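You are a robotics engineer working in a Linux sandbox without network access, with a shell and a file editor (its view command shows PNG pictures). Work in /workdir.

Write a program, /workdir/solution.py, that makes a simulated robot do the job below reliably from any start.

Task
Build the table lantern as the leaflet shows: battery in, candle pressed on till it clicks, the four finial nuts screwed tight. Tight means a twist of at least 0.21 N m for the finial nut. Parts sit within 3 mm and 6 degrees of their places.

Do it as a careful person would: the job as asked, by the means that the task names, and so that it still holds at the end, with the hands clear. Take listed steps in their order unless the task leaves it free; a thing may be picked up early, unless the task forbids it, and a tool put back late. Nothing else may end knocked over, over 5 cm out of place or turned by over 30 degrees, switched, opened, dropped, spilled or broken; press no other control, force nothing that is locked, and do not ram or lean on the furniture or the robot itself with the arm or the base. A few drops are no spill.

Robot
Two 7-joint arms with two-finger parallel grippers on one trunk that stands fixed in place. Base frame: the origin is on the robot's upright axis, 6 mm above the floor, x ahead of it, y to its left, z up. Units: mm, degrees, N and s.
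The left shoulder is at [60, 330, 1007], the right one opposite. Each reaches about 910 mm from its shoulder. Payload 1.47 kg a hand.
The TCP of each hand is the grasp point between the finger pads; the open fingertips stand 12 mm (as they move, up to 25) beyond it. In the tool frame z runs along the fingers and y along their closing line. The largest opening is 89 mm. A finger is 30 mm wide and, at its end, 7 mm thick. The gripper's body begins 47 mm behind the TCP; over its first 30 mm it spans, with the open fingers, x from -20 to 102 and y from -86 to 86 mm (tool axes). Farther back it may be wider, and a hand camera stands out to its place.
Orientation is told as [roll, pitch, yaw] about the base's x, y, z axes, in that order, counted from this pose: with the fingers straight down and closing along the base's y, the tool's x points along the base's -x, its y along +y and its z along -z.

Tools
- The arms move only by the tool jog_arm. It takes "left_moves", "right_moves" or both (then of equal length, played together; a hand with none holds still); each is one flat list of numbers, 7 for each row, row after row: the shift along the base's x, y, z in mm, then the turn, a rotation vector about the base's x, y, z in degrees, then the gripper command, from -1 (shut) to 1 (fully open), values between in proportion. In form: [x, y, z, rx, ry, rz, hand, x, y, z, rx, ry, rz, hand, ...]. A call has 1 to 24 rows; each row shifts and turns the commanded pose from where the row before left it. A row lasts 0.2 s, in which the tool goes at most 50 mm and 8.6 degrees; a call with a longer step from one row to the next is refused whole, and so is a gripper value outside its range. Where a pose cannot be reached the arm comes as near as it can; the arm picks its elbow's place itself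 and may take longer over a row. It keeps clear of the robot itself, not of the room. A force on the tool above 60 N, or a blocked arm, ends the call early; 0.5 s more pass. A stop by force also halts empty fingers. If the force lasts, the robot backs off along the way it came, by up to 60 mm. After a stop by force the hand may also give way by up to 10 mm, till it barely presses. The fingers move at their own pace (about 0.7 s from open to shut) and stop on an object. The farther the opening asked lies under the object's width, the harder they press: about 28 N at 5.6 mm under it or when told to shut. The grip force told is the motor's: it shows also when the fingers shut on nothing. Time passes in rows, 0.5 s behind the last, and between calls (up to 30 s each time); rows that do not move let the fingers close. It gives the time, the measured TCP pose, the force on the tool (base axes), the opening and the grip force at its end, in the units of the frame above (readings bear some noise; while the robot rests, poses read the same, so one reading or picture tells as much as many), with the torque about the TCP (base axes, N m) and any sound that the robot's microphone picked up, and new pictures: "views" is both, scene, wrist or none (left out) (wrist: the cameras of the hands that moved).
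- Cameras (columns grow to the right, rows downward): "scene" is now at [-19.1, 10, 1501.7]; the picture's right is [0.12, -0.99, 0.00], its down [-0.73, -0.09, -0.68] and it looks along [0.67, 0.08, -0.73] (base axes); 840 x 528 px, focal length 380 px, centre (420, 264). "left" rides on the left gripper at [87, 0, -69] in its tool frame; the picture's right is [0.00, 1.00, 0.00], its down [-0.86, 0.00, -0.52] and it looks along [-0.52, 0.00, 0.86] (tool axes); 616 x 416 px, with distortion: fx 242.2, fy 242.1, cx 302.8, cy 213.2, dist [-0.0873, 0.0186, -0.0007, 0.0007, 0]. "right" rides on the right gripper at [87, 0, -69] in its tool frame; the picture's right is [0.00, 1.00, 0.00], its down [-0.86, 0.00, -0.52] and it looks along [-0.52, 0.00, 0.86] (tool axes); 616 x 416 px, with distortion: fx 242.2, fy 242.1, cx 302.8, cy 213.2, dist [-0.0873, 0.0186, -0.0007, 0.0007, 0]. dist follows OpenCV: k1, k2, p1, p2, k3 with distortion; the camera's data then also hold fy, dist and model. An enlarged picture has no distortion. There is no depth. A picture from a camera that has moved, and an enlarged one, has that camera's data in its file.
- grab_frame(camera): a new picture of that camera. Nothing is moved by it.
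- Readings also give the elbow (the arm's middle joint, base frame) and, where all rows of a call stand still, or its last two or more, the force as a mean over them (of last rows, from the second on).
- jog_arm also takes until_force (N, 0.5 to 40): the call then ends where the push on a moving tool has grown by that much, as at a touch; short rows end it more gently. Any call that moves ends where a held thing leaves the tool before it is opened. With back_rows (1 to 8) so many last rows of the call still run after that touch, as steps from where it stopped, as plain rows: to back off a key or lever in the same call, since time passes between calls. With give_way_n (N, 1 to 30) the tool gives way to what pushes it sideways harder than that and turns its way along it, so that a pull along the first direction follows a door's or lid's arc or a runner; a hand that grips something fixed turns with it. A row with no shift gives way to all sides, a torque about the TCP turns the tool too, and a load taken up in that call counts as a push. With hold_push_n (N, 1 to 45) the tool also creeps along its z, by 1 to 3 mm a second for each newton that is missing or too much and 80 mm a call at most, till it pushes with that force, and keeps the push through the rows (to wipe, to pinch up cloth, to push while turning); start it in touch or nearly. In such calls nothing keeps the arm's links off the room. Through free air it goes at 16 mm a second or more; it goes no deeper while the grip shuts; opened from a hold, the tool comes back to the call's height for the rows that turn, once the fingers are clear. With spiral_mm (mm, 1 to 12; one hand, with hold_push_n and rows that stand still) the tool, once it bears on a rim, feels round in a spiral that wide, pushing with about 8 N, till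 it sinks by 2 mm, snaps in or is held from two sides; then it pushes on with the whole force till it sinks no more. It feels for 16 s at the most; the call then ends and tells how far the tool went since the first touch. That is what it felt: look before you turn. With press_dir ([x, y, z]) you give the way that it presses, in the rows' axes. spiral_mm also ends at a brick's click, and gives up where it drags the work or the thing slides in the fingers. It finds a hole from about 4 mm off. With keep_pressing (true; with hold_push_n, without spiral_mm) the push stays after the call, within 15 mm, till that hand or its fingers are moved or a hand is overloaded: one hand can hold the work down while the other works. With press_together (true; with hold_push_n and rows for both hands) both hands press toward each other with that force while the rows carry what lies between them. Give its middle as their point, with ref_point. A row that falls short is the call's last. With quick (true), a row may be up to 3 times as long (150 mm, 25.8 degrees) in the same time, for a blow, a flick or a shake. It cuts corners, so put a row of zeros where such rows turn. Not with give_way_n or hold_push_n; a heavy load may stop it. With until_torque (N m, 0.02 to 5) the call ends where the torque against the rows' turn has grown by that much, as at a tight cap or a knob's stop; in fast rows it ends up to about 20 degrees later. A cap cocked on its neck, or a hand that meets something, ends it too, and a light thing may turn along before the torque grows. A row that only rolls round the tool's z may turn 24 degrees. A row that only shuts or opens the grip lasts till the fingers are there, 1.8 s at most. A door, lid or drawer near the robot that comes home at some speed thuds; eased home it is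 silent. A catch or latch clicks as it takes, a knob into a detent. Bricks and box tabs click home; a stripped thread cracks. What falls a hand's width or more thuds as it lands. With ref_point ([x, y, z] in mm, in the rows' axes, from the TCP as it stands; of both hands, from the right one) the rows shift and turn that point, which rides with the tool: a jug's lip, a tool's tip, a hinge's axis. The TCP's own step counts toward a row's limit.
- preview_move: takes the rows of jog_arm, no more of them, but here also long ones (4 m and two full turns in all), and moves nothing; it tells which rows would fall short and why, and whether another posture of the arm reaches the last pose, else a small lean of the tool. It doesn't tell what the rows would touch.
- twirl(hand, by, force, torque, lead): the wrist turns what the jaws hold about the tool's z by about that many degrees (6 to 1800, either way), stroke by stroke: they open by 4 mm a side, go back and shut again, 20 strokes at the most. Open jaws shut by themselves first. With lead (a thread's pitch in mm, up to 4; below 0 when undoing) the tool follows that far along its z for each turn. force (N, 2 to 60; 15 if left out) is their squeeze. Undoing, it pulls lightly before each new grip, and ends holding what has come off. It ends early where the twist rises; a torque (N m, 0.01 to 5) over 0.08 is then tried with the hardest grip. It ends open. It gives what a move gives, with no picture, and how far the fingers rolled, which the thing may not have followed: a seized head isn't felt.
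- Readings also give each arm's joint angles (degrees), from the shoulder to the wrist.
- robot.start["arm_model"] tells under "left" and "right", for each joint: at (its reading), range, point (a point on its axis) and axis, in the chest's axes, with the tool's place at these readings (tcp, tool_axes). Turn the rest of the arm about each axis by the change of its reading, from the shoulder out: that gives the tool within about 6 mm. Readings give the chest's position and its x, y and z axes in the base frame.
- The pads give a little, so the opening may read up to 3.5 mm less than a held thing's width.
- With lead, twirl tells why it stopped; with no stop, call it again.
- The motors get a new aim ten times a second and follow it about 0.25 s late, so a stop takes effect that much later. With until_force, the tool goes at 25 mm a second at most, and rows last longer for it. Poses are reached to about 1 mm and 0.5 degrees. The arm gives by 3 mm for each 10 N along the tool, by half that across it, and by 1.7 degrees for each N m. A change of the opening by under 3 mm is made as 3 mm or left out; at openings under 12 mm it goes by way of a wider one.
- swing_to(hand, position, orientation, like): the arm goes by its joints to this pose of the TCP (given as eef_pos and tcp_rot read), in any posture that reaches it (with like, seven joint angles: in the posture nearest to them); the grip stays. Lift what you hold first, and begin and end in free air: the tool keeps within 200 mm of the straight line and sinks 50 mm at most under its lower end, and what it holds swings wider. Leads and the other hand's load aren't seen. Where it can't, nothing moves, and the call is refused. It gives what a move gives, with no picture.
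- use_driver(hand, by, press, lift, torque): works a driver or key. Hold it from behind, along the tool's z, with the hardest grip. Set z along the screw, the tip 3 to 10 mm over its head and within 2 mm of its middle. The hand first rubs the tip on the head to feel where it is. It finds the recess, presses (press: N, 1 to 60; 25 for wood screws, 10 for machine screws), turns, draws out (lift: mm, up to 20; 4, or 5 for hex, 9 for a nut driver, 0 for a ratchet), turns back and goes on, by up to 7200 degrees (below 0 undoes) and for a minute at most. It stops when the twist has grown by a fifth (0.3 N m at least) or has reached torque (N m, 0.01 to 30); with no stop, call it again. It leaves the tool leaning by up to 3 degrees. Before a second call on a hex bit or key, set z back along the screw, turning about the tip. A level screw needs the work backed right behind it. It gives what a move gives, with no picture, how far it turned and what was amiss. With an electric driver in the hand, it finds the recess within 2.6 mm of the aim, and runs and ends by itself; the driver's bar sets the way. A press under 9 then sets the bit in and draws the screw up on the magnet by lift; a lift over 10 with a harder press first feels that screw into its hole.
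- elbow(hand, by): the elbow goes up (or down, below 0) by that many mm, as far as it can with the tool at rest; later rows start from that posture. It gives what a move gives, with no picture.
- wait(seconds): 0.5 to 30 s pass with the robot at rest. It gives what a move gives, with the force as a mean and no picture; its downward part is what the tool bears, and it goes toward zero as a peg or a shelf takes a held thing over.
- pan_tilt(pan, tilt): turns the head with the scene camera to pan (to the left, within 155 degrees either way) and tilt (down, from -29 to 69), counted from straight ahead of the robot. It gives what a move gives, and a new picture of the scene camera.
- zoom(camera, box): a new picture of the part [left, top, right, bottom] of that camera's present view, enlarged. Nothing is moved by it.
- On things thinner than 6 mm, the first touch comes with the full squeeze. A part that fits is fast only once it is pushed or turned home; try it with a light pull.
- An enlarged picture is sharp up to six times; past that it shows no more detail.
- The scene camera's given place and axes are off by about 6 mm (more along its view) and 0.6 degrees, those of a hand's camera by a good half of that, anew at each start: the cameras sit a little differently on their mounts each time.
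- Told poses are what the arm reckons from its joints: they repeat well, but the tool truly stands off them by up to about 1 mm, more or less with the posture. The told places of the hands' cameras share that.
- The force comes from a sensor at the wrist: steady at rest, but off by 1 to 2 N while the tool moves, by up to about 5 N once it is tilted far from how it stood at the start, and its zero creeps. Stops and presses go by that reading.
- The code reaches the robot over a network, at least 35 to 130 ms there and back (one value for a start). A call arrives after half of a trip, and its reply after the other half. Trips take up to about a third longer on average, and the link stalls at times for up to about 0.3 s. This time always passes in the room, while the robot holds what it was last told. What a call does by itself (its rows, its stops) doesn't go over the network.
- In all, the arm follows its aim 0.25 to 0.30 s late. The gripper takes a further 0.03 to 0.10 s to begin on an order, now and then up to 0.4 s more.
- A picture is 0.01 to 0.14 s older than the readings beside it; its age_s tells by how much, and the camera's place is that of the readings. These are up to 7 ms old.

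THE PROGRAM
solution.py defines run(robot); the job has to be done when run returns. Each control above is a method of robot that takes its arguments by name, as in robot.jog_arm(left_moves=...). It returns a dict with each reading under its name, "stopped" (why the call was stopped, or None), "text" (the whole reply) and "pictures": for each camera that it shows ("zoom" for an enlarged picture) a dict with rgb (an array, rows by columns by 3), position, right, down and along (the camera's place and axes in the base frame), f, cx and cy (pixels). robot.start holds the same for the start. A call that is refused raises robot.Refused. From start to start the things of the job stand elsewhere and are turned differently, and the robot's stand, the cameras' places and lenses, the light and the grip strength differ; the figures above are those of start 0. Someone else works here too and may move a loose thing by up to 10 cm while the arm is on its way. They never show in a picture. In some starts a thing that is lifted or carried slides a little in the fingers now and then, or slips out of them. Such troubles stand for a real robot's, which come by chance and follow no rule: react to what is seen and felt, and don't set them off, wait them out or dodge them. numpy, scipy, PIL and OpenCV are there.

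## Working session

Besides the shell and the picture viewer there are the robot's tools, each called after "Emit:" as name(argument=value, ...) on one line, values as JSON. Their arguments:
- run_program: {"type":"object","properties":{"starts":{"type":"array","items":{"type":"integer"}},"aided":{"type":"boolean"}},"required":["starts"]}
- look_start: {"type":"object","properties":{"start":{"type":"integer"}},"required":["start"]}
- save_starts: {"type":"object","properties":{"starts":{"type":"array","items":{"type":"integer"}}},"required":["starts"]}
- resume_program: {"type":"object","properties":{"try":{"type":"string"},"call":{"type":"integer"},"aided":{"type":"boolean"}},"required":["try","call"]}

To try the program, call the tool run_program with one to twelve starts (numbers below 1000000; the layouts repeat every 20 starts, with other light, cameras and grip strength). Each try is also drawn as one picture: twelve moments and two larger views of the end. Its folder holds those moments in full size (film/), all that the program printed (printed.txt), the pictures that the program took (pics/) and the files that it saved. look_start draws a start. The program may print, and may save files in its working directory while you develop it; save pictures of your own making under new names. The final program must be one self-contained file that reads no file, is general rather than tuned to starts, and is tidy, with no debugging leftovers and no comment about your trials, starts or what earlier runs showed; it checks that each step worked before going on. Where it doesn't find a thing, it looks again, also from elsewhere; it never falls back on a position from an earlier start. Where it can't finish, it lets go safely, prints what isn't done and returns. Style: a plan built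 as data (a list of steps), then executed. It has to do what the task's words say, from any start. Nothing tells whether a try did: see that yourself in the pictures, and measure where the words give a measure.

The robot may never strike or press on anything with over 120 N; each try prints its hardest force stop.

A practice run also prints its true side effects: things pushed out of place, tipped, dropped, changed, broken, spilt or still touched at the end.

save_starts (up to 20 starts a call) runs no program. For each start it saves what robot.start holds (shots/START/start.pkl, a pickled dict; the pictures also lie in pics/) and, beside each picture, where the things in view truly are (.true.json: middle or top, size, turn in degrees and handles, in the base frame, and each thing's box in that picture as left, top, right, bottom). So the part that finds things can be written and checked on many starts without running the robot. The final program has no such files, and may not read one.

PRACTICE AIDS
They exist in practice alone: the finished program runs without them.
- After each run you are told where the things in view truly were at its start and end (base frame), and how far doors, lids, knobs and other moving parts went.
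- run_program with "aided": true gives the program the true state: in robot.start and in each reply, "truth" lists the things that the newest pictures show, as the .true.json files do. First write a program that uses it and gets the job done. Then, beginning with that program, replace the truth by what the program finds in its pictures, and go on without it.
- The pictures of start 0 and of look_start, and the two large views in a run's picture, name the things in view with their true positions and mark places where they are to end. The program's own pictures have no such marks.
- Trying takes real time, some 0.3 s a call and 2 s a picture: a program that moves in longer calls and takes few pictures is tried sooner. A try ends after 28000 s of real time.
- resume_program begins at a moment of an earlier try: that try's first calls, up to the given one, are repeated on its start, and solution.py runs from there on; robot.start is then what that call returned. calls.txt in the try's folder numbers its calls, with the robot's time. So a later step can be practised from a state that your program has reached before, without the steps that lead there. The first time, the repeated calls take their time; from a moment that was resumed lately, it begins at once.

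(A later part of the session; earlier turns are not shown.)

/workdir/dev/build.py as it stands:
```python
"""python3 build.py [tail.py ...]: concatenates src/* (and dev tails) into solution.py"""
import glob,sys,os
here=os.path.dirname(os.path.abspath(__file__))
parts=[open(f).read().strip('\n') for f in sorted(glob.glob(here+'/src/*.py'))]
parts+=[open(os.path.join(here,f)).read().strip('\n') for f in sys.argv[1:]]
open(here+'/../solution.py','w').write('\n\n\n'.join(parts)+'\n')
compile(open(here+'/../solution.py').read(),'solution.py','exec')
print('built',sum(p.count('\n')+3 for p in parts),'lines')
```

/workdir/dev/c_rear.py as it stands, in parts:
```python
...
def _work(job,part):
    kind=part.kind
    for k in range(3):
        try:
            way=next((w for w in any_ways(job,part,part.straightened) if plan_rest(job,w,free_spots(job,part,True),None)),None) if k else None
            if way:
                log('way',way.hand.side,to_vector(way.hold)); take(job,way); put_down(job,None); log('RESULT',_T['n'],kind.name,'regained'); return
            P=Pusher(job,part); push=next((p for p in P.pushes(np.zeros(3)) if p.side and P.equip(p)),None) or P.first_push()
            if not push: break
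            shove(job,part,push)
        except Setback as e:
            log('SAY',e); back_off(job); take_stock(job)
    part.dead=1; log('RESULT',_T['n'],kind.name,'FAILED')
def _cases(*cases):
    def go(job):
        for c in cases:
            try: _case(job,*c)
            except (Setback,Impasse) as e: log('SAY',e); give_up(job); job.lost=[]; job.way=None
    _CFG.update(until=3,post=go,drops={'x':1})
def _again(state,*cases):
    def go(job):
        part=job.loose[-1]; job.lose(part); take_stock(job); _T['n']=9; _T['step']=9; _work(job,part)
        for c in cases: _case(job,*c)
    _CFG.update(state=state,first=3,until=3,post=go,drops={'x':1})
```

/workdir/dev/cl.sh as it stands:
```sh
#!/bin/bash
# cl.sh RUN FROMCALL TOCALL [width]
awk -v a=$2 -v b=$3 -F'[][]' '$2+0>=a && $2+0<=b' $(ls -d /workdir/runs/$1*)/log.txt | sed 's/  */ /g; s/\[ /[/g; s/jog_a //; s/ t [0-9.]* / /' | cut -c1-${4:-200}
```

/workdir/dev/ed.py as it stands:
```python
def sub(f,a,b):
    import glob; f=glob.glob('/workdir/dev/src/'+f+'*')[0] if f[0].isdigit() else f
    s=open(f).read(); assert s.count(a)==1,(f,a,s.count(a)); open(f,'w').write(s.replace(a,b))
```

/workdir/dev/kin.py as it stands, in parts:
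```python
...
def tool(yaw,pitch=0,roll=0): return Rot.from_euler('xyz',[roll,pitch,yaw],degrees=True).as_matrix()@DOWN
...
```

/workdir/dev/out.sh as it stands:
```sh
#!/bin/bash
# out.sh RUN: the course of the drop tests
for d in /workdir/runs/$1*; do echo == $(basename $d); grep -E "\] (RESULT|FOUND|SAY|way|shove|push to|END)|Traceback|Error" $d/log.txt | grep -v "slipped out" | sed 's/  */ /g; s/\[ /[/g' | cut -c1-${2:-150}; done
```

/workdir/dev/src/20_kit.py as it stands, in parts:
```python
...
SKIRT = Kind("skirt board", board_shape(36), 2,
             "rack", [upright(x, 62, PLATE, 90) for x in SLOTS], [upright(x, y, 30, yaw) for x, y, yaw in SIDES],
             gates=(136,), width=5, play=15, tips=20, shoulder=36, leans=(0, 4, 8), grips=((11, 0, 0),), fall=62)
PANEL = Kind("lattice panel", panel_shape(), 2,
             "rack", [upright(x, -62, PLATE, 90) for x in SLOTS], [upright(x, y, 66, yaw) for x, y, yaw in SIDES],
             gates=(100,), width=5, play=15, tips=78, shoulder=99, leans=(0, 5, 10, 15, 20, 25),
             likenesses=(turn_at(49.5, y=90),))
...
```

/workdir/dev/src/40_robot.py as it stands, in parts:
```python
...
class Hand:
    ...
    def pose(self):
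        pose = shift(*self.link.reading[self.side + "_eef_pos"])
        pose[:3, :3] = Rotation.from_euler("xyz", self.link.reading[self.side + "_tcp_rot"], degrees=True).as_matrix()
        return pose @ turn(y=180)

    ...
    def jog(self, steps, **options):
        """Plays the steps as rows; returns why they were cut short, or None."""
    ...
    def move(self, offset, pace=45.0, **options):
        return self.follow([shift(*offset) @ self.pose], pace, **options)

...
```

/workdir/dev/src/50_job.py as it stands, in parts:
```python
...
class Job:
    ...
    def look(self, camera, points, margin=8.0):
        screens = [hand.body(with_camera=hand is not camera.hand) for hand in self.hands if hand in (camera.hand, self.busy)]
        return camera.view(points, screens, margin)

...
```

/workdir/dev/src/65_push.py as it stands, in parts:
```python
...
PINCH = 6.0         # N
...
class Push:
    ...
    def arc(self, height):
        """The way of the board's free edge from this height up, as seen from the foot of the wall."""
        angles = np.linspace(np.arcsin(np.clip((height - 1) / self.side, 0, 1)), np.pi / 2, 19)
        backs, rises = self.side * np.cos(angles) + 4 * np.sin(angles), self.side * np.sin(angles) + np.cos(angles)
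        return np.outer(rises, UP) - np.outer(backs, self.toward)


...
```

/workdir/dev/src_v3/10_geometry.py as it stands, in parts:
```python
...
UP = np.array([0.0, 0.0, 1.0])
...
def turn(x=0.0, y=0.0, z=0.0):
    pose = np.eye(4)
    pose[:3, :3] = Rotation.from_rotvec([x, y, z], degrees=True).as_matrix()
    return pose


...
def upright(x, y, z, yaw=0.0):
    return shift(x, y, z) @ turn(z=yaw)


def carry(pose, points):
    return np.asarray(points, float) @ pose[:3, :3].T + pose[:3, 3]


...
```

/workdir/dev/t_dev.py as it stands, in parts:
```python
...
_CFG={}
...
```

```bash
cd /workdir/dev; python3 - <<'E'
from ed import sub
sub('65','''    for here, there in zip(arc, arc[1:]):
        strut = here / norm(here)
        excess = np.clip((hand.force - hand.tare) @ strut - PINCH, -3, 3)
        hand.jog([np.r_[there - here + 0.35 * excess * strut, 0, 0, 0] / 2] * 2)
''','''    for here, there in [(arc[0], arc[0])] * 3 + list(zip(arc, arc[1:])):
        strut = here / norm(here)
        excess = min((hand.force - hand.tare) @ strut - PINCH, PINCH)
        hand.jog([np.r_[there - here + 0.4 * excess * strut, 0, 0, 0] / 2] * 2)
''')
sub('65','PINCH = 6.0','PINCH = 3.5')
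sub('65','''        lift = hand.pose[2, 3] + 1 - tool[2, 3] if''','''        lift = hand.pose[2, 3] + 1.5 - tool[2, 3] if''')
E
cat > c.py <<'E'
R=lambda j:j.stores["rack"].pose
_again('/workdir/runs/046_start4/state_32.pkl',(PANEL,lambda j:R(j)@upright(55,235,8,5)@turn(x=30)))
E
python3 build.py t_dev.py c_loop.py c_rear.py c.py
```

```text
built 2504 lines
```

Emit:
resume_program(try="046_start4", call=367, aided=true)

```text
start 4: the program ran to its end; ended at 1114 s after 436 calls; force stops 0; side effects: none; picture: runs/048_start4/film.png
truly, at the start (base frame, mm): lantern base middle [761.0, 54.0, 836.0], turned -77.0 degrees; lantern battery middle [776.0, 360.0, 763.0], turned -85.0 degrees; grooved post middle [625.0, 302.0, 822.0], turned -85.0 degrees; skirt board middle [592.0, -154.0, 770.0], turned -95.0 degrees; lattice panel middle [581.0, -278.0, 802.0], turned -95.0 degrees; grooved post middle [631.0, 237.0, 822.0], turned -85.0 degrees; skirt board middle [642.0, -159.0, 770.0], turned -95.0 degrees; lattice panel middle [631.0, -282.0, 802.0], turned -95.0 degrees; grooved post middle [561.0, 296.0, 822.0], turned -85.0 degrees; skirt board middle [692.0, -163.0, 770.0], turned -95.0 degrees; lattice panel middle [681.0, -286.0, 802.0], turned -95.0 degrees; grooved post middle [566.0, 231.0, 822.0], turned -85.0 degrees; skirt board middle [741.0, -167.0, 770.0], turned -95.0 degrees; lattice panel middle [731.0, -291.0, 802.0], turned -95.0 degrees; top frame middle [596.0, 408.0, 765.0], turned -85.0 degrees; lantern roof middle [743.0, 445.0, 774.0], turned -85.0 degrees
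truly, at the end (base frame, mm): lantern base middle [584.0, 23.0, 836.0], turned -88.0 degrees; lantern battery middle [776.0, 360.0, 763.0], turned -85.0 degrees; grooved post middle [625.0, 302.0, 822.0], turned -85.0 degrees; skirt board middle [617.0, -112.0, 761.0], turned -96.0 degrees; lattice panel middle [738.0, -55.0, 748.0], turned 174.0 degrees; grooved post middle [631.0, 237.0, 822.0], turned -85.0 degrees; skirt board middle [747.0, -95.0, 744.0], turned -5.0 degrees; lattice panel middle [627.0, -289.0, 802.0], turned -95.0 degrees; grooved post middle [561.0, 296.0, 822.0], turned -85.0 degrees; skirt board middle [688.0, -173.0, 770.0], turned -96.0 degrees; lattice panel middle [676.0, -294.0, 802.0], turned -95.0 degrees; grooved post middle [566.0, 231.0, 822.0], turned -85.0 degrees; skirt board middle [738.0, -182.0, 770.0], turned -96.0 degrees; lattice panel middle [726.0, -300.0, 802.0], turned -95.0 degrees; top frame middle [596.0, 408.0, 765.0], turned -85.0 degrees; lantern roof middle [743.0, 445.0, 774.0], turned -85.0 degrees
```

```bash
cd /workdir/dev; ./out.sh 048 140 | head -30
```

```text
== 048_start4
[367] SAY The lantern is built.
[396] FOUND 0 skirt board [747.8 -70.4 2.5] up [-0. 1. 0.] TRUTH miss [0.8 0.6 -0.2] yaw 5.0 tilt 90
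[396] shove right 0 [754.71 -40.35 770.14 177.68 -7.53 23.39] 265.1451374095296 23.136801969637894 36.0 1.1999902259084365
[455] FOUND 9 skirt board [747.5 -90.3 2.5] up [0. 1. 0.] TRUTH miss [0.5 -0.3 -0.2] yaw -5.0 tilt 90
[455] shove right 0 [754.38 -61.8 770.14 177.63 -7.89 23.39] 264.9158193539961 0.06143910727775648 36.0 1.1999902259084365
[514] FOUND 9 skirt board [746.7 -91.9 2.5] up [-0. 1. 0.] TRUTH miss [-0.3 0.1 -0.2] yaw -5.0 tilt 90
[514] shove right 0 [744.2 -53.49 767.81 -114.15 124.75 -16.42] 264.9158193539961 0 36.0 1.1999902259084365
[577] FOUND 9 skirt board [747.2 -94.9 2.5] up [-0. -1. 0.] TRUTH miss [0.2 0.1 -0.2] yaw -5.0 tilt 90
[577] RESULT 9 skirt board FAILED
[626] FOUND 10 lattice panel [735.8 -46. 5.5] up [0. -1. 0.06] TRUTH miss [0.8 -0. -1.2] yaw 177.0 tilt 87
[626] shove right 0 [736.43 24.2 767.81 -113.92 124.98 -16.45] 264.70079275323553 18.46721137031433 99.0 1.1999902259084365
[685] FOUND 10 lattice panel [735.6 -52.5 5.8] up [0. -1. 0.06] TRUTH miss [0.6 -0.5 -0.9] yaw 176.0 tilt 86
[685] shove right 0 [746.22 14.14 770.14 177.59 -8.22 23.38] 264.70079275323553 11.420530807036812 99.0 1.1999902259084365
[744] FOUND 10 lattice panel [736.9 -56.7 5.9] up [-0. -1. 0.07] TRUTH miss [-0.1 0.3 -0.8] yaw 173.0 tilt 86
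[744] shove right 0 [737.52 13.48 767.81 -113.92 124.98 -16.45] 264.70079275323553 7.656102172092943 99.0 1.1999902259084365
[803] FOUND 10 lattice panel [737.8 -55.5 5.9] up [0. -1. 0.07] TRUTH miss [-0.2 -0.5 -0.8] yaw 174.0 tilt 86
[803] RESULT 10 lattice panel FAILED
[803] END t 1113.3 cpu 90 real 550
```

```bash
cd /workdir/dev; f() { ./cl.sh 048 $1 $2 150 | sed -E 's/\] \[[^]]*\] F/] F/; s/ w .*//; s/\{.*\}//' ; }; f 401 412; echo; f 460 470; echo; f 519 536; echo; f 631 641; echo; f 690 700
```

```text
[401] . r 9 [-0.3 1.2 -8.6]  [754.6, -41.2, 769.3] F [-0.2, -0.3, -0.8]
[402] . r 1 [0.1 0.8 1.5] [754.6, -40.0, 770.2] F [-0.3, -0.1, -1.0]
[403] . r 24 [-4. -47. 0.]  [751.8, -63.7, 771.0] F [-0.2, 0.8, -0.9]
[404] . r 2 [-0.1 -1. -0.1] [752.3, -65.2, 770.8] F [0.2, 0.4, -0.9]
[405] . r 2 [-0.1 -1.2 -0.1] [752.3, -65.6, 770.9] F [0.1, 1.6, -1.0]
[406] . r 2 [-0.1 -0.7 -0. ] [752.3, -65.7, 770.9] F [0.3, 2.6, -1.0]
[407] . r 2 [-0. -0.2 3.1] [752.1, -65.6, 773.8] F [-0.2, 2.4, -0.9]
[408] . r 2 [-0. -0.5 3. ] [751.9, -67.5, 776.4] F [-0.1, -0.1, -1.1]
[409] . r 2 [-0.1 -1.8 2.7] [752.0, -69.2, 779.0] F [-0.2, -0.4, -1.0]
[410] . r 2 [-0.2 -2.1 2.5] [752.1, -71.1, 781.3] F [-0.1, -0.1, -1.1]
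[411] . r 2 [-0.2 -2.2 2.3] [752.0, -73.4, 784.1] F [-0.1, -0.2, -1.0]
[412] . r 2 [-0.2 -2.4 2.1] [751.8, -75.5, 786.2] F [-0.1, -0.2, -1.0]

[460] . r 10 [-0.4 -0. -9.3]  [754.7, -61.4, 769.2] F [-0.2, -0.3, -0.4]
[461] . r 1 [-0.3 -0.4 1.5] [754.0, -61.7, 769.8] F [-0.2, -0.3, -0.8]
[462] . r 13 [-2.1 -24. 0. ]  [753.2, -67.3, 772.1] F [-0.1, 0.8, 0.0]
[463] . r 2 [-0.1 -0.9 -0. ] [753.4, -67.1, 771.1] F [0.3, 2.4, -0.2]
[464] . r 2 [-0. -0.3 -0. ] [753.4, -67.2, 771.1] F [0.3, 2.3, -0.3]
[465] . r 2 [-0. -0.3 -0. ] [753.4, -67.3, 771.1] F [-0.9, 3.0, 0.0]
[466] . r 2 [0. 0. 3.1] [753.2, -67.5, 773.5] F [1.0, 3.3, -0.8]
[467] . r 2 [-0. -0.1 3.1] [753.3, -69.8, 776.7] F [-0.2, -0.3, -0.7]
[468] . r 2 [-0.2 -1.7 2.7] [753.2, -70.6, 778.8] F [0.0, -0.3, -1.0]
[469] . r 2 [-0.2 -2. 2.5] [753.3, -72.6, 782.2] F [-0.2, -0.3, -0.8]
[470] . r 2 [-0.2 -2.2 2.3] [753.6, -74.7, 784.5] F [-0.1, -0.1, -0.8]

[519] . r 8 [0.5 -0.2 -7.6]  [744.6, -54.2, 766.7] F [-0.2, -0.1, -0.1]
[520] . r 1 [-0.4 0.7 1.5] [743.6, -53.3, 767.5] F [-0.2, -0.3, -0.7]
[521] . r 12 [-2.1 -23.9 0. ]  [742.6, -61.4, 768.3] F [0.1, 1.0, -0.7]
[522] . r 2 [-0.1 -0.9 -0. ] [742.2, -61.5, 767.5] F [-0.2, 2.0, -0.1]
[523] . r 2 [-0. -0.5 -0. ] [742.2, -61.5, 767.5] F [-0.2, 2.4, -0.4]
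[524] . r 2 [-0. -0.3 -0. ] [742.2, -61.6, 767.6] F [0.6, 3.7, -0.6]
[525] . r 2 [0. 0.4 3.1] [742.5, -61.7, 770.9] F [0.6, 2.7, -0.7]
[526] . r 2 [-0. -0.3 3. ] [742.5, -61.5, 774.7] F [-0.1, 0.0, -0.6]
[527] . r 2 [-0.1 -1.6 2.7] [742.7, -65.1, 777.6] F [-0.1, 0.0, -0.7]
[528] . r 2 [-0.2 -1.9 2.6] [742.2, -66.0, 779.2] F [-0.2, 0.0, -0.8]
[529] . r 2 [-0.2 -2.1 2.3] [742.0, -68.3, 781.8] F [-0.3, 0.0, -0.7]
[530] . r 2 [-0.2 -2.3 2.1] [742.0, -70.5, 784.2] F [-0.1, 0.1, -0.7]
[531] . r 2 [-0.2 -2.5 1.9] [742.0, -72.9, 786.5] F [0.0, -0.1, -0.8]
[532] . r 2 [-0.2 -2.7 1.6] [741.3, -76.4, 787.1] F [-0.2, 0.1, -0.5]
[533] . r 2 [-0.3 -2.8 1.4] [741.6, -78.7, 789.6] F [-0.1, 0.0, -0.7]
[534] . r 2 [-0.3 -3. 1.1] [741.3, -82.0, 790.3] F [0.0, 0.1, -0.7]
[535] . r 2 [-0.3 -3.1 0.9] [741.1, -85.1, 791.1] F [-0.4, -0.1, -0.6]
[536] . r 2 [-0.3 -3.3 0.5] [741.0, -88.1, 791.8] F [-0.1, 0.1, -0.7]

[631] . r 10 [0.5 0.7 -9.3]  [736.9, 24.4, 766.5] F [-0.1, -0.1, -0.2]
[632] . r 1 [-0.5 -0.2 1.5] [736.3, 24.1, 767.6] F [-0.2, 0.0, -0.6]
[633] . r 22 [-3.9 -42.3 0. ]  [733.4, 2.2, 767.4] F [0.2, 1.0, -0.6]
[634] . r 2 [-0.1 -1. -0. ] [733.4, 2.1, 767.3] F [0.3, 2.0, -0.7]
[635] . r 2 [-0.1 -0.6 -0. ] [733.4, 2.1, 767.2] F [0.1, 2.6, -0.8]
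[636] . r 2 [-0. -0.4 -0. ] [733.3, 2.0, 767.6] F [0.8, 4.0, -0.6]
[637] . r 2 [0. 0.2 8.6] [733.2, 1.9, 775.3] F [1.0, 3.8, -0.8]
[638] . r 2 [-0.1 -0.7 8.5] [733.2, 1.4, 785.1] F [0.3, 3.5, -0.4]
[639] . r 2 [-0.1 -1.5 8.4] [732.9, 0.1, 793.4] F [0.4, 3.9, -0.1]
[640] . r 2 [-0.2 -2.1 8.2] [732.9, -2.0, 802.4] F [-0.2, 3.8, 0.2]
[641] . r 2 [-0.3 -2.9 8. ] [732.8, -4.7, 810.3] F [-0.6, 3.9, 0.8]

[690] . r 9 [-0.3 0.5 -8.3]  [745.8, 15.4, 769.3] F [-0.7, 0.1, 0.3]
[691] . r 1 [0.4 -1.3 1.5] [745.9, 13.3, 770.6] F [-0.1, 0.2, -0.6]
[692] . r 18 [-3.3 -35.3 0. ]  [744.4, -7.3, 771.4] F [0.5, 1.4, -0.8]
[693] . r 2 [-0.1 -0.9 -0. ] [744.5, -7.9, 770.9] F [0.9, 2.2, -0.5]
[694] . r 2 [-0.1 -0.6 -0. ] [744.7, -8.1, 771.0] F [1.2, 2.5, -0.6]
[695] . r 2 [-0. -0.4 -0. ] [744.5, -8.4, 771.8] F [2.0, 3.9, -0.6]
[696] . r 2 [0. 0.1 8.6] [743.8, -7.7, 780.0] F [1.4, 3.6, -0.5]
[697] . r 2 [-0.1 -0.8 8.5] [744.1, -9.1, 788.8] F [1.5, 3.6, -0.4]
[698] . r 2 [-0.1 -1.6 8.4] [744.5, -10.7, 797.6] F [1.6, 3.1, 0.0]
[699] . r 2 [-0.2 -2.5 8.1] [744.0, -13.0, 806.4] F [1.7, 3.6, 0.2]
[700] . r 2 [-0.3 -3. 7.9] [743.7, -16.3, 814.4] F [1.4, 3.6, 0.7]
```

```bash
cd /workdir/dev; f() { ./cl.sh 048 $1 $2 150 | sed -E 's/\] \[[^]]*\] F/] F/; s/ w .*//; s/\{.*\}//' ; }; f 642 655; echo; f 701 714; python3 -c "import mujoco" 2>&1
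```

```text
[642] . r 2 [-0.3 -3.5 7.7] [732.7, -7.6, 817.8] F [-0.5, 4.1, 1.2]
[643] . r 2 [-0.4 -4. 7.4] [732.3, -11.5, 826.2] F [-0.8, 4.2, 1.7]
[644] . r 2 [-0.4 -4.6 7. ] [731.8, -16.2, 833.5] F [-0.5, 3.7, 1.8]
[645] . r 2 [-0.5 -5.3 6.5] [731.3, -21.2, 839.8] F [-0.6, 3.6, 2.2]
[646] . r 2 [-0.5 -5.8 6. ] [730.7, -27.5, 846.6] F [-0.9, 3.6, 2.8]
[647] . r 2 [-0.6 -6.2 5.6] [730.5, -34.0, 852.6] F [-0.3, 3.0, 3.0]
[648] . r 2 [-0.6 -6.8 4.9] [729.7, -41.3, 858.2] F [-0.5, 2.6, 3.1]
[649] . r 2 [-0.7 -7.2 4.2] [729.1, -47.7, 862.0] F [-2.3, 3.0, 4.1]
[650] . r 2 [-0.7 -7.4 3.9] [728.5, -55.7, 866.2] F [-2.7, 2.5, 4.1]
[651] . r 2 [-0.7 -7.8 3.1] [727.8, -63.6, 869.5] F [-2.8, 1.8, 4.0]
[652] . r 2 [-0.8 -8.1 2.3] [726.7, -72.3, 872.5] F [-1.5, 1.5, 4.4]
[653] . r 2 [-0.8 -8.3 1.7] [725.9, -81.0, 874.0] F [-3.0, 1.2, 5.2]
[654] . r 2 [-0.8 -8.4 1.2] [725.3, -89.6, 875.2] F [-3.5, 0.5, 5.5]
[655] . r 12 [0. 0. 12.] [725.4, -90.3, 882.9] F [-0.4, -0.1, -0.8]

[701] . r 2 [-0.3 -3.6 7.6] [743.3, -19.3, 821.7] F [1.6, 3.3, 0.9]
[702] . r 2 [-0.4 -4.3 7.2] [742.9, -23.5, 830.1] F [1.6, 3.5, 1.5]
[703] . r 2 [-0.4 -4.8 6.9] [742.6, -27.8, 836.6] F [0.0, 3.6, 1.9]
[704] . r 2 [-0.5 -5.3 6.4] [742.0, -33.5, 843.9] F [1.6, 3.4, 2.5]
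[705] . r 2 [-0.5 -5.8 6. ] [741.4, -39.0, 849.3] F [-0.5, 3.2, 2.5]
[706] . r 2 [-0.6 -6.4 5.4] [741.0, -45.4, 855.0] F [-1.0, 3.0, 2.8]
[707] . r 2 [-0.6 -6.8 4.8] [740.4, -52.0, 860.3] F [0.6, 2.7, 3.4]
[708] . r 2 [-0.7 -7.2 4.3] [739.5, -60.1, 865.1] F [-1.4, 2.9, 4.2]
[709] . r 2 [-0.7 -7.4 3.9] [738.7, -67.2, 868.8] F [-1.9, 2.5, 4.1]
[710] . r 2 [-0.7 -7.8 3.1] [738.2, -75.5, 872.2] F [-2.7, 2.2, 4.8]
[711] . r 2 [-0.7 -8. 2.6] [737.2, -83.7, 874.8] F [-1.5, 1.6, 4.7]
[712] . r 2 [-0.8 -8.3 1.8] [736.7, -92.4, 876.7] F [-1.5, 1.1, 4.6]
[713] . r 2 [-0.8 -8.4 1. ] [735.8, -101.0, 877.8] F [-2.4, 0.7, 5.5]
[714] . r 12 [0. 0. 12.] [735.5, -101.7, 884.6] F [-0.2, -0.1, -0.8]
```

```bash
cd /workdir/dev; cat > c.py <<'E'
_again('/workdir/runs/046_start4/state_32.pkl')
def rear_up(hand,arc):
    job=_JOB[0]; ims=[]; p=carry(hand.pose,(0,0,24))-arc[0]*0.3
    def snap(): ims.append(job.look(hand.camera,p[None],22).rgb)
    fine=np.array([np.interp(np.arange(0,18.1,0.5),np.arange(19),arc[:,k]) for k in range(3)]).T
    for n,(here, there) in enumerate([(arc[0], arc[0])] * 3 + list(zip(fine, fine[1:]))[:7]):
        strut = here / norm(here)
        excess = min((hand.force - hand.tare) @ strut - PINCH, PINCH)
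        hand.jog([np.r_[there - here + 0.4 * excess * strut, 0, 0, 0] / 2] * 2)
        if n>=1: snap()
    cv2.imwrite('steps.png',np.concatenate([np.concatenate(ims[i:i+3],1) for i in (0,3,6)])[...,::-1]); hand.move(30*UP); raise SystemError
E
python3 build.py t_dev.py c_loop.py c_rear.py c.py
```

```text
built 2513 lines
```

Emit:
resume_program(try="046_start4", call=367)

```text
start 4: the program ran to its end; ended at 599 s after 56 calls; force stops 0; side effects: none; picture: runs/049_start4/film.png
truly, at the start (base frame, mm): lantern base middle [761.0, 54.0, 836.0], turned -77.0 degrees; lantern battery middle [776.0, 360.0, 763.0], turned -85.0 degrees; grooved post middle [625.0, 302.0, 822.0], turned -85.0 degrees; skirt board middle [592.0, -154.0, 770.0], turned -95.0 degrees; lattice panel middle [581.0, -278.0, 802.0], turned -95.0 degrees; grooved post middle [631.0, 237.0, 822.0], turned -85.0 degrees; skirt board middle [642.0, -159.0, 770.0], turned -95.0 degrees; lattice panel middle [631.0, -282.0, 802.0], turned -95.0 degrees; grooved post middle [561.0, 296.0, 822.0], turned -85.0 degrees; skirt board middle [692.0, -163.0, 770.0], turned -95.0 degrees; lattice panel middle [681.0, -286.0, 802.0], turned -95.0 degrees; grooved post middle [566.0, 231.0, 822.0], turned -85.0 degrees; skirt board middle [741.0, -167.0, 770.0], turned -95.0 degrees; lattice panel middle [731.0, -291.0, 802.0], turned -95.0 degrees; top frame middle [596.0, 408.0, 765.0], turned -85.0 degrees; lantern roof middle [743.0, 445.0, 774.0], turned -85.0 degrees
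truly, at the end (base frame, mm): lantern base middle [584.0, 23.0, 836.0], turned -88.0 degrees; lantern battery middle [776.0, 360.0, 763.0], turned -85.0 degrees; grooved post middle [625.0, 302.0, 822.0], turned -85.0 degrees; skirt board middle [618.0, -105.0, 761.0], turned -95.0 degrees; lattice panel middle [580.0, -279.0, 802.0], turned -95.0 degrees; grooved post middle [631.0, 237.0, 822.0], turned -85.0 degrees; skirt board middle [747.0, -88.0, 744.0], turned -5.0 degrees; lattice panel middle [629.0, -284.0, 802.0], turned -95.0 degrees; grooved post middle [561.0, 296.0, 822.0], turned -85.0 degrees; skirt board middle [690.0, -165.0, 770.0], turned -95.0 degrees; lattice panel middle [679.0, -288.0, 802.0], turned -95.0 degrees; grooved post middle [566.0, 231.0, 822.0], turned -85.0 degrees; skirt board middle [740.0, -170.0, 770.0], turned -95.0 degrees; lattice panel middle [729.0, -292.0, 802.0], turned -95.0 degrees; top frame middle [596.0, 408.0, 765.0], turned -85.0 degrees; lantern roof middle [743.0, 445.0, 774.0], turned -85.0 degrees
[ WARN:0@58.476] global loadsave.cpp:1063 imwrite_ Unsupported depth image for selected encoder is fallbacked to CV_8U.
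hape, push.reared).corners[:, 2].min()))
    ~~~~~~~^^^^^^^^^^^^^^^^^^^^^^^^^^^^^^^^^^^^^^^^^^^^^^^^^^^^^^^^^^^^^^^^^^^^^^^^^^^^^^^^^^^^^^^^^^^^^^^^^^^^^^^^^^^^^^^
  File "solution.py", line 2511, in rear_up
    cv2.imwrite('steps.png',np.concatenate([np.concatenate(ims[i:i+3],1) for i in (0,3,6)])[...,::-1]); hand.move(30*UP); raise SystemError
                                                                                                                          ^^^^^^^^^^^^^^^^^
SystemError
```

```bash
cd /workdir/dev; ./cl.sh 049 401 430 150 | sed -E 's/\] \[[^]]*\] F/] F/; s/ w .*//; s/\{.*\}//'
```

```text
[401] . r 9 [-0. 0.9 -8.9]  [754.9, -40.0, 769.4] F [-0.1, -0.2, -0.4]
[402] . r 1 [-0.1 -0.4 1.5] [754.9, -41.1, 770.5] F [-0.1, -0.4, -1.0]
[403] . r 24 [-4. -46.9 0. ]  [751.9, -63.4, 771.1] F [0.1, 1.4, -1.1]
[404] . r 2 [-0.1 -0.7 -0. ] [752.5, -63.5, 770.8] F [0.2, 2.6, -0.9]
[405] . r 2 [-0. -0.2 -0. ] [752.5, -63.5, 770.8] F [0.2, 2.5, -1.0]
[407] . r 2 [-0. -0.2 -0. ] [752.5, -63.6, 770.8] F [0.5, 2.8, -1.1]
[409] . r 2 [-0. -0. 1.5] [752.3, -63.8, 771.9] F [0.3, 2.8, -1.2]
[411] . r 2 [-0. -0.1 1.5] [753.1, -66.5, 774.2] F [-0.5, -0.3, -0.1]
[413] . r 2 [-0.1 -1.4 1.3] [752.5, -66.0, 775.0] F [-0.1, -0.1, -1.0]
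[415] . r 2 [-0.1 -1.3 1.3] [752.3, -67.9, 776.2] F [-0.3, -0.1, -1.0]
[417] . r 2 [-0.1 -1.5 1.2] [752.3, -68.8, 777.3] F [-0.2, -0.1, -1.0]
[419] . r 2 [-0.1 -1.4 1.2] [752.1, -70.2, 778.4] F [-0.1, -0.2, -1.0]
[421] . r 2 [-0.1 -1.6 1.1] [752.0, -72.5, 779.7] F [-0.3, -0.2, -1.0]
[423] . r 1 [0. 0. 30.] [751.8, -72.9, 809.3] F [-0.3, -0.2, -1.0]
[423] Traceback (most recent call last):
```

View /workdir/runs/049_start4/steps.png

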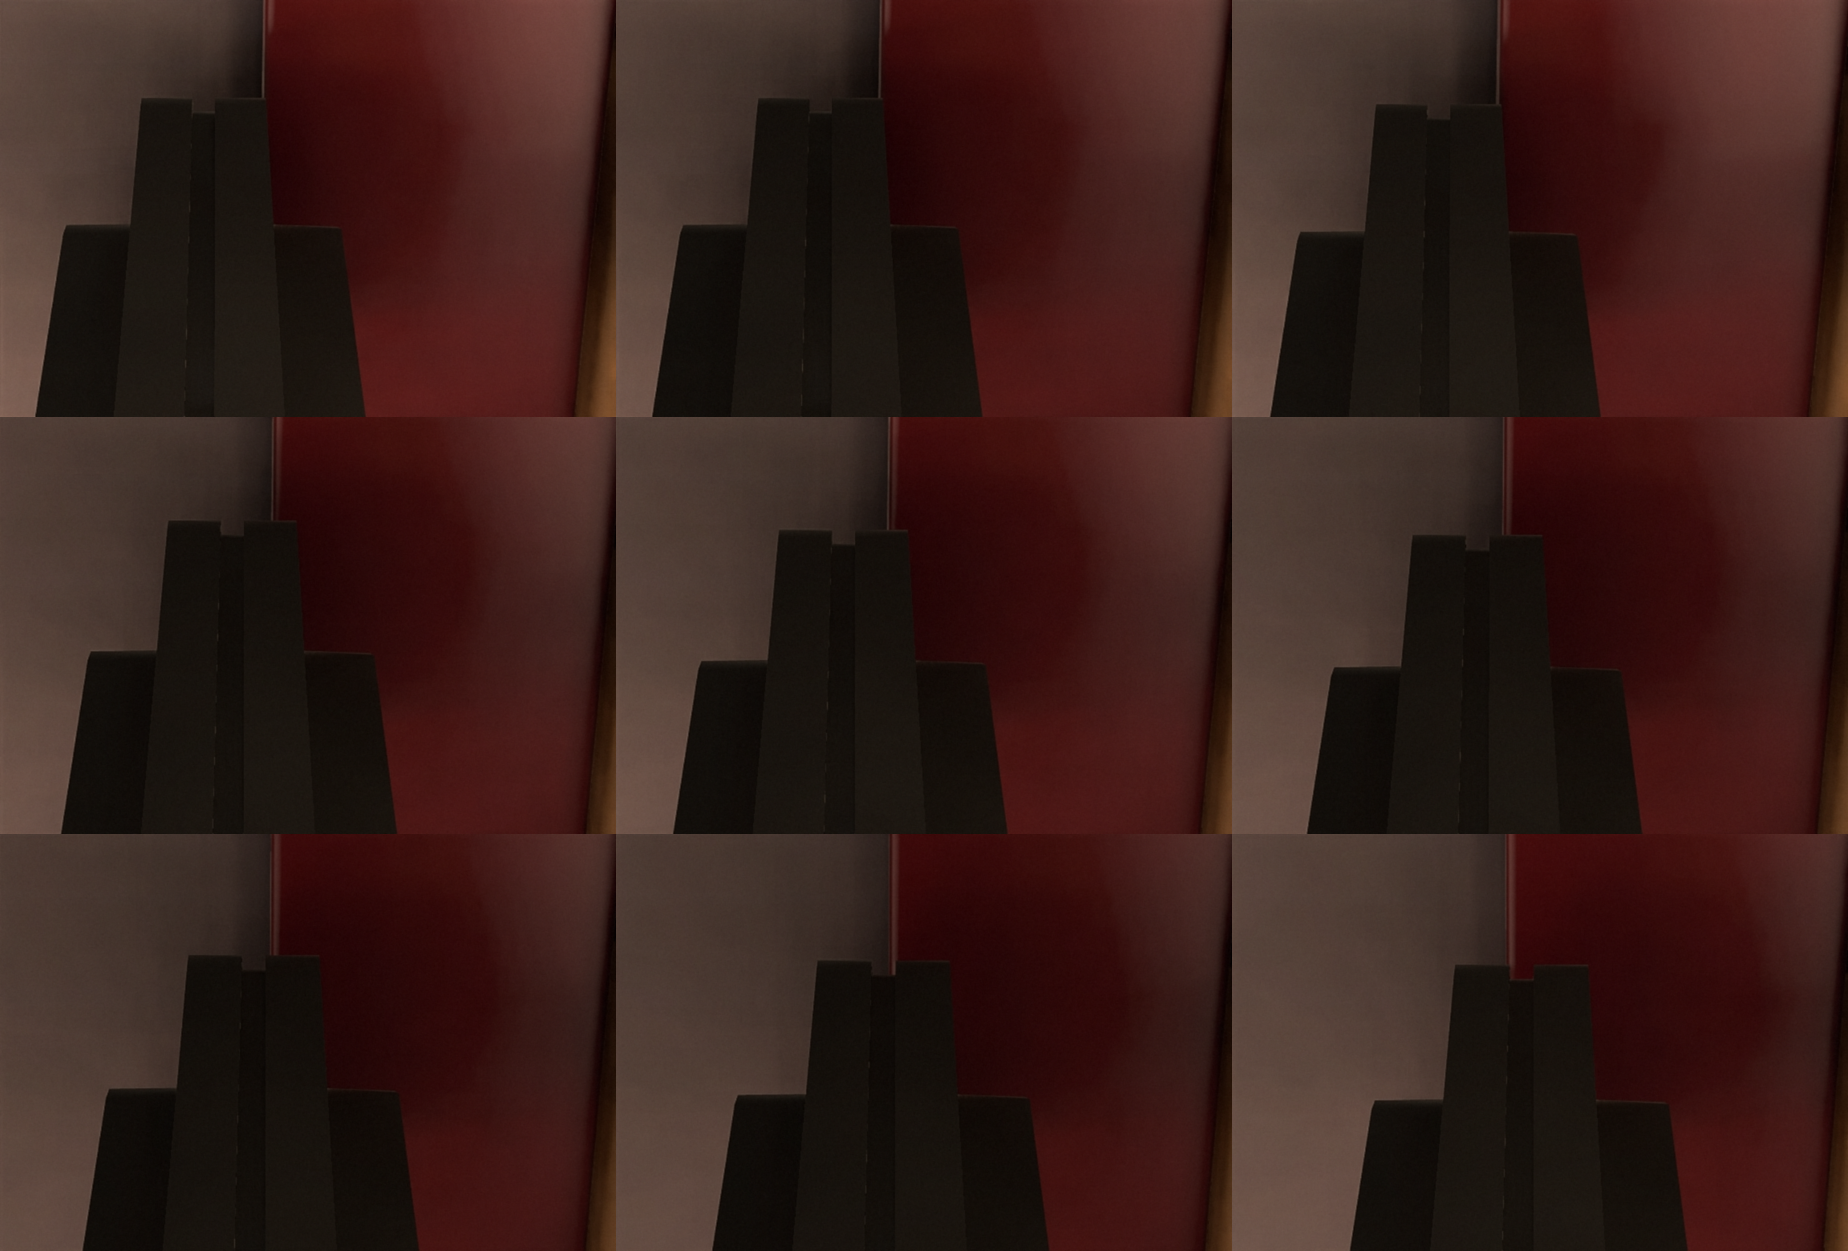

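```bash
cd /workdir/dev; python3 - <<'E'
from ed import sub
sub('65','''        backs, rises = self.side * np.cos(angles) + 4 * np.sin(angles), self.side * np.sin(angles) + np.cos(angles)
        return np.outer(rises, UP) - np.outer(backs, self.toward)
''','''        return self.side * (np.outer(np.sin(angles), UP) - np.outer(np.cos(angles), self.toward))
''')
sub('65','''    hand.move(12 * UP, 1)
''','''    hand.jog([np.r_[(start + 1.02 * (arc[-1] - arc[0]) - hand.pose[:3, 3]) * (1, 1, 0), 0, 0, 0] / 3] * 3)
    hand.move(12 * UP, 1)
''')
sub('65','''    for here, there in [(arc[0], arc[0])] * 3''','''    start = hand.pose[:3, 3]
    for here, there in [(arc[0], arc[0])] * 3''')
E
cat > c.py <<'E'
R=lambda j:j.stores["rack"].pose
STANCES=STANCES[2:]
_again('/workdir/runs/046_start4/state_32.pkl',(PANEL,lambda j:R(j)@upright(55,235,8,5)@turn(x=30)))
E
sed -i 's/for k in range(3):/for k in range(2):/' c_rear.py
python3 build.py t_dev.py c_loop.py c_rear.py c.py
```

```text
built 2506 lines
```

Emit:
resume_program(try="046_start4", call=367, aided=true)

```text
start 4: the program ran to its end; ended at 932 s after 271 calls; force stops 0; side effects: none; picture: runs/050_start4/film.png
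truly, at the start (base frame, mm): lantern base middle [761.0, 54.0, 836.0], turned -77.0 degrees; lantern battery middle [776.0, 360.0, 763.0], turned -85.0 degrees; grooved post middle [625.0, 302.0, 822.0], turned -85.0 degrees; skirt board middle [592.0, -154.0, 770.0], turned -95.0 degrees; lattice panel middle [581.0, -278.0, 802.0], turned -95.0 degrees; grooved post middle [631.0, 237.0, 822.0], turned -85.0 degrees; skirt board middle [642.0, -159.0, 770.0], turned -95.0 degrees; lattice panel middle [631.0, -282.0, 802.0], turned -95.0 degrees; grooved post middle [561.0, 296.0, 822.0], turned -85.0 degrees; skirt board middle [692.0, -163.0, 770.0], turned -95.0 degrees; lattice panel middle [681.0, -286.0, 802.0], turned -95.0 degrees; grooved post middle [566.0, 231.0, 822.0], turned -85.0 degrees; skirt board middle [741.0, -167.0, 770.0], turned -95.0 degrees; lattice panel middle [731.0, -291.0, 802.0], turned -95.0 degrees; top frame middle [596.0, 408.0, 765.0], turned -85.0 degrees; lantern roof middle [743.0, 445.0, 774.0], turned -85.0 degrees
truly, at the end (base frame, mm): lantern base middle [584.0, 23.0, 836.0], turned -88.0 degrees; lantern battery middle [776.0, 360.0, 763.0], turned -85.0 degrees; grooved post middle [625.0, 302.0, 822.0], turned -85.0 degrees; skirt board middle [618.0, -106.0, 761.0], turned -96.0 degrees; lattice panel middle [710.0, -38.0, 748.0], turned -178.0 degrees; grooved post middle [631.0, 237.0, 822.0], turned -85.0 degrees; skirt board middle [746.0, -88.0, 744.0], turned -5.0 degrees; lattice panel middle [629.0, -284.0, 802.0], turned -95.0 degrees; grooved post middle [561.0, 296.0, 822.0], turned -85.0 degrees; skirt board middle [690.0, -165.0, 770.0], turned -95.0 degrees; lattice panel middle [679.0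, -288.0, 802.0], turned -95.0 degrees; grooved post middle [566.0, 231.0, 822.0], turned -85.0 degrees; skirt board middle [739.0, -170.0, 770.0], turned -95.0 degrees; lattice panel middle [729.0, -293.0, 802.0], turned -95.0 degrees; top frame middle [596.0, 408.0, 765.0], turned -85.0 degrees; lantern roof middle [743.0, 445.0, 774.0], turned -85.0 degrees
```

```bash
cd /workdir/dev; ./out.sh 050 140 | head -30
```

```text
== 050_start4
[367] SAY The lantern is built.
[396] FOUND 0 skirt board [747.7 -70.4 2.5] up [-0. 1. 0.] TRUTH miss [0.7 0.6 -0.2] yaw 5.0 tilt 90
[396] shove right 0 [745.26 -30.01 767.81 -114.38 124.51 -16.39] 265.1451374095296 23.15699745492593 36.0 1.1999902259084365
[456] FOUND 9 skirt board [746.5 -86.7 2.5] up [0. -1. 0.] TRUTH miss [0.5 0.3 -0.2] yaw -5.0 tilt 90
[456] shove right 0 [743.87 -48.27 767.81 -114.38 124.51 -16.39] 265.1451374095296 0 36.0 1.1999902259084365
[516] FOUND 9 skirt board [746.7 -88. 2.5] up [-0. 1. 0.] TRUTH miss [0.7 0. -0.2] yaw -5.0 tilt 90
[516] RESULT 9 skirt board FAILED
[562] FOUND 10 lattice panel [737.3 -37.4 5.5] up [-0. 1. 0.06] TRUTH miss [0.3 -0.4 -0.2] yaw 179.0 tilt 87
[562] push to [-16.33 -18.01 0. ] 131.61358947825084 2 99.0
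[562] shove right 0 [797.66 -37.7 771.8 -156.73 -7.64 -26.56] 185.58113951879236 15 0.0 2.12211331007461
[600] FOUND 10 lattice panel [724.3 -38.6 5.6] up [-0. 1. 0.06] TRUTH miss [0.3 0.4 -1.1] yaw -179.0 tilt 86
[600] push to [-16.26 -17.09 0. ] 130.68885490007992 2 99.0
[600] shove right 0 [784.43 -38.95 772. -156.73 -7.64 -26.56] 185.58113951879236 15 0.0 2.3263158180291157
[638] FOUND 10 lattice panel [710.6 -38.5 5.1] up [0.01 1. -0.04] TRUTH miss [0.6 -0.5 -1.5] yaw -178.0 tilt 86
[638] RESULT 10 lattice panel FAILED
[638] END t 931.2 cpu 89 real 342
```

```bash
cd /workdir/dev; python3 - <<'E'
from ed import sub
sub('65','np.pi / 2, 19)','np.pi / 2, int(self.side / 6.5))')
sub('65','push.arc(1)[3::3] -','push.arc(1)[1:] -')
E
cat > c.py <<'E'
R=lambda j:j.stores["rack"].pose
_cases((PANEL,lambda j:R(j)@upright(55,235,8,5)@turn(x=30)),(SKIRT,lambda j:R(j)@upright(70,175,12,8)@turn(x=35)))
_CFG.update(state='/workdir/runs/046_start4/state_31.pkl',first=3,pre=take_stock)
E
sed -i 's/for k in range(2):/for k in range(3):/' c_rear.py
python3 build.py t_dev.py c_loop.py c_rear.py c.py
```

```text
built 2506 lines
```

Emit:
resume_program(try="046_start4", call=195, aided=true)

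```text
start 4: the simulator could not run this start; take another
```

```bash
cd /workdir/dev; ./out.sh 051 140 | head -30
```

```text
== 051_start4
[209] SAY The lantern is built.
[255] FOUND 1 lattice panel [736.2 -36.1 2.5] up [-0. 1. 0.] TRUTH miss [0.2 -0.1 -0.2] yaw -179.0 tilt 90
[255] push to [-16.55 -20.51 0. ] 134.12338622638256 3 99.0
[255] shove right 0 [789.74 -27.1 770.88 -112.39 101.94 1.86] 185.58113951879236 15 0.0 1.1999902259084365
[293] FOUND 1 lattice panel [727.4 -36.6 2.5] up [-0. 1. -0.] TRUTH miss [0.4 0.4 -0.2] yaw -178.0 tilt 90
[293] shove right 0 [736.97 24.53 770.14 177.68 -7.53 23.39] 265.1451374095296 21.01031850236309 99.0 1.1999902259084365
[353] FOUND 1 lattice panel [726. -50.4 2.5] up [-0. 1. 0.] TRUTH miss [-0. -0.4 -0.2] yaw 175.0 tilt 90
[353] shove right 0 [735.44 9.48 770.14 177.68 -7.53 23.39] 265.1451374095296 2.2432865514069817 99.0 1.1999902259084365
```

```bash
cd /workdir/dev; df -h /workdir | tail -1; free -m | head -2; tail -3 ../runs/051*/log.txt | cut -c1-200; f() { ./cl.sh 051 $1 $2 150 | sed -E 's/\] \[[^]]*\] F/] F/; s/ w .*//; s/\{.*\}//' ; }; f 298 319; echo; f 358 380
```

```text
/dev/vda        252G   19G   64G  23% /
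               total        used        free      shared  buff/cache   available
Mem:            3984         422        3428          13         405        3562
[394] track body (12, 6) sup 0.60 [0.43 0.51 0.56] [ 661.59 -222.63  741.59    0.     -0.     -4.73] moved [-0.16 -0.79  0.29  0.   -0.    0.12]
[398] track body (36, 18) sup 0.62 [0.48 0.49 0.6 ] [ 661.45 -222.68  741.69    0.     -0.     -4.68] moved [-0.3  -0.85  0.39  0.   -0.    0.18]
[403]   . jog_a r 24 [138.8 214.7 -32.7]  t 581.7 [549.2, -216.3, 1063.0] [-22.3, 8.4, 177.3] F [-0.4, -0.3, -0.6] w 88.8 
[298] . r 9 [-0.4 0.4 -8.6]  [737.5, 24.5, 769.3] F [0.0, -0.1, 0.0]
[299] . r 1 [-0.5 0. 1.5] [736.0, 24.1, 769.7] F [-0.2, 0.1, -0.8]
[300] . r 23 [-3.8 -44.8 0. ]  [734.7, 5.4, 771.3] F [0.1, 0.2, -0.5]
[301] . r 2 [-0.1 -1.3 -0. ] [734.5, 5.1, 771.3] F [0.8, 1.8, -0.7]
[302] . r 2 [-0.1 -0.7 -0. ] [734.7, 4.9, 771.2] F [1.1, 2.3, -0.6]
[303] . r 2 [-0. -0.5 -0. ] [735.0, 4.6, 771.3] F [1.2, 2.3, -0.5]
[304] . r 2 [-0.1 -1.2 11. ] [734.5, 4.0, 783.1] F [1.7, 4.1, -0.3]
[305] . r 2 [-0.1 -1.7 10.9] [734.0, 2.2, 794.0] F [1.4, 3.1, -0.1]
[306] . r 2 [-0.3 -3.2 10.6] [734.3, -1.2, 804.2] F [1.4, 2.8, 0.3]
[307] . r 2 [-0.4 -4.5 10.1] [733.3, -6.0, 814.5] F [1.5, 2.9, 0.9]
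[308] . r 2 [-0.5 -5.4 9.6] [733.0, -12.7, 822.7] F [-0.1, -0.1, -0.7]
[309] . r 2 [-0.6 -7.6 8.2] [732.3, -20.4, 830.7] F [-0.1, 0.0, -0.9]
[310] . r 2 [-0.7 -8.5 7.3] [731.7, -28.9, 838.1] F [-0.1, 0.2, -0.5]
[311] . r 2 [-0.8 -9.1 6.4] [730.5, -37.9, 844.2] F [0.0, 0.1, -0.7]
[312] . r 2 [-0.8 -9.8 5.3] [729.2, -47.9, 848.8] F [-0.1, 0.3, -0.7]
[313] . r 2 [-0.9 -10.3 4.2] [728.2, -58.0, 852.9] F [-0.2, 0.0, -0.6]
[314] . r 2 [-0.9 -10.8 3. ] [727.3, -69.2, 856.2] F [0.1, 0.0, -0.6]
[315] . r 2 [-0.9 -11. 1.8] [727.0, -79.8, 858.0] F [-0.2, 0.1, -0.6]
[316] . r 2 [-0.9 -11.1 0.6] [726.0, -91.0, 858.6] F [0.0, 0.2, -0.8]
[317] . r 2 [-0.9 -11.1 -0.8] [725.2, -102.7, 858.3] F [-0.1, 0.2, -0.7]
[318] . r 3 [1. 7.5 0. ] [726.0, -95.1, 857.9] F [0.1, -0.1, -0.6]
[319] . r 12 [0. 0. 12.] [726.2, -94.7, 869.4] F [0.0, 0.0, -0.7]

[358] . r 8 [0. 0.8 -7. ]  [734.9, 9.3, 769.4] F [0.1, -0.3, -0.2]
[359] . r 1 [0.5 0.2 1.5] [735.4, 9.4, 770.6] F [0.1, 0.2, -0.5]
[360] . r 14 [-2.2 -26.1 0. ]  [734.4, 2.2, 771.3] F [0.5, 1.6, -1.0]
[361] . r 2 [-0.1 -0.8 -0. ] [734.5, 2.2, 771.2] F [0.0, 2.3, 0.1]
[362] . r 2 [-0. -0.6 -0. ] [734.4, 1.9, 771.3] F [1.5, 4.1, -1.1]
[363] . r 2 [0. 0.2 0. ] [734.4, 1.9, 771.3] F [1.3, 3.9, -1.1]
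[364] . r 2 [-0.1 -0.6 11. ] [734.3, 1.5, 782.4] F [0.9, 3.3, -0.8]
[365] . r 2 [-0.2 -2.1 10.8] [734.3, -0.6, 793.9] F [0.6, 2.9, -0.3]
[366] . r 2 [-0.3 -3.4 10.5] [733.9, -3.7, 804.1] F [0.7, 2.9, 0.0]
[367] . r 2 [-0.4 -4.6 10.1] [733.8, -8.6, 814.5] F [0.4, 3.2, 0.5]
[368] . r 2 [-0.5 -5.5 9.6] [733.8, -16.0, 822.3] F [-0.2, -0.3, -1.1]
[369] . r 2 [-0.7 -7.8 8. ] [732.9, -23.1, 830.9] F [-0.2, -0.2, -1.0]
[370] . r 2 [-0.7 -8.7 7.1] [732.1, -31.4, 838.4] F [-0.1, -0.1, -1.2]
[371] . r 2 [-0.8 -9.4 6.1] [731.0, -41.2, 844.2] F [-0.1, 0.1, -0.8]
[372] . r 2 [-0.8 -9.9 5.2] [730.0, -51.0, 849.5] F [-0.1, -0.3, -1.1]
[373] . r 2 [-0.9 -10.5 3.9] [729.3, -61.7, 853.4] F [0.0, -0.2, -1.1]
[374] . r 2 [-0.9 -10.9 2.7] [728.8, -72.9, 856.3] F [-0.2, -0.3, -1.0]
[375] . r 2 [-0.9 -11.1 1.5] [727.9, -84.0, 857.6] F [-0.1, -0.2, -1.0]
[376] . r 2 [-1. -11.2 0.2] [726.5, -94.6, 857.5] F [0.0, 0.0, -0.9]
[377] . r 2 [-0.9 -11.2 -0.9] [725.3, -105.9, 856.7] F [-0.2, -0.3, -0.9]
[378] . r 3 [0.6 7.5 0. ] [726.3, -98.5, 855.9] F [-0.1, -0.2, -1.0]
[379] . r 12 [0. 0. 12.] [726.4, -99.1, 868.7] F [-0.1, -0.2, -0.9]
[380] . r 20 [-316.4 -330.9 228.5] [409.4, -429.7, 1097.4] F [-1.0, -0.3, -0.7]
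```

```bash
cd /workdir/dev; cat > c.py <<'E'
_again('/workdir/runs/046_start4/state_32.pkl')
_V=[0]
def rear_up(hand,arc):
    _V[0]+=1; side=norm(arc[0]); toward=-arc[0]*(1,1,0); toward/=norm(toward); start=hand.pose[:3,3]
    a=np.linspace(0,np.pi/2,13); pts=side*(np.outer(np.sin(a),UP)-np.outer(np.cos(a),toward))
    pts=pts+np.outer(2+3*np.minimum(a/0.6,1),toward)-np.outer(2.5*np.sin(a)**2,UP)
    hand.jog([np.r_[2*toward,0,0,0]])
    steps=[np.r_[d,0,0,0] for d in np.diff(pts,axis=0)]
    for k in range(0,12,3): hand.jog(steps[k:k+3] if k<9 else steps[9:11])
    hand.move(12*UP,1)
E
python3 build.py t_dev.py c_loop.py c_rear.py c.py
```

```text
built 2513 lines
```

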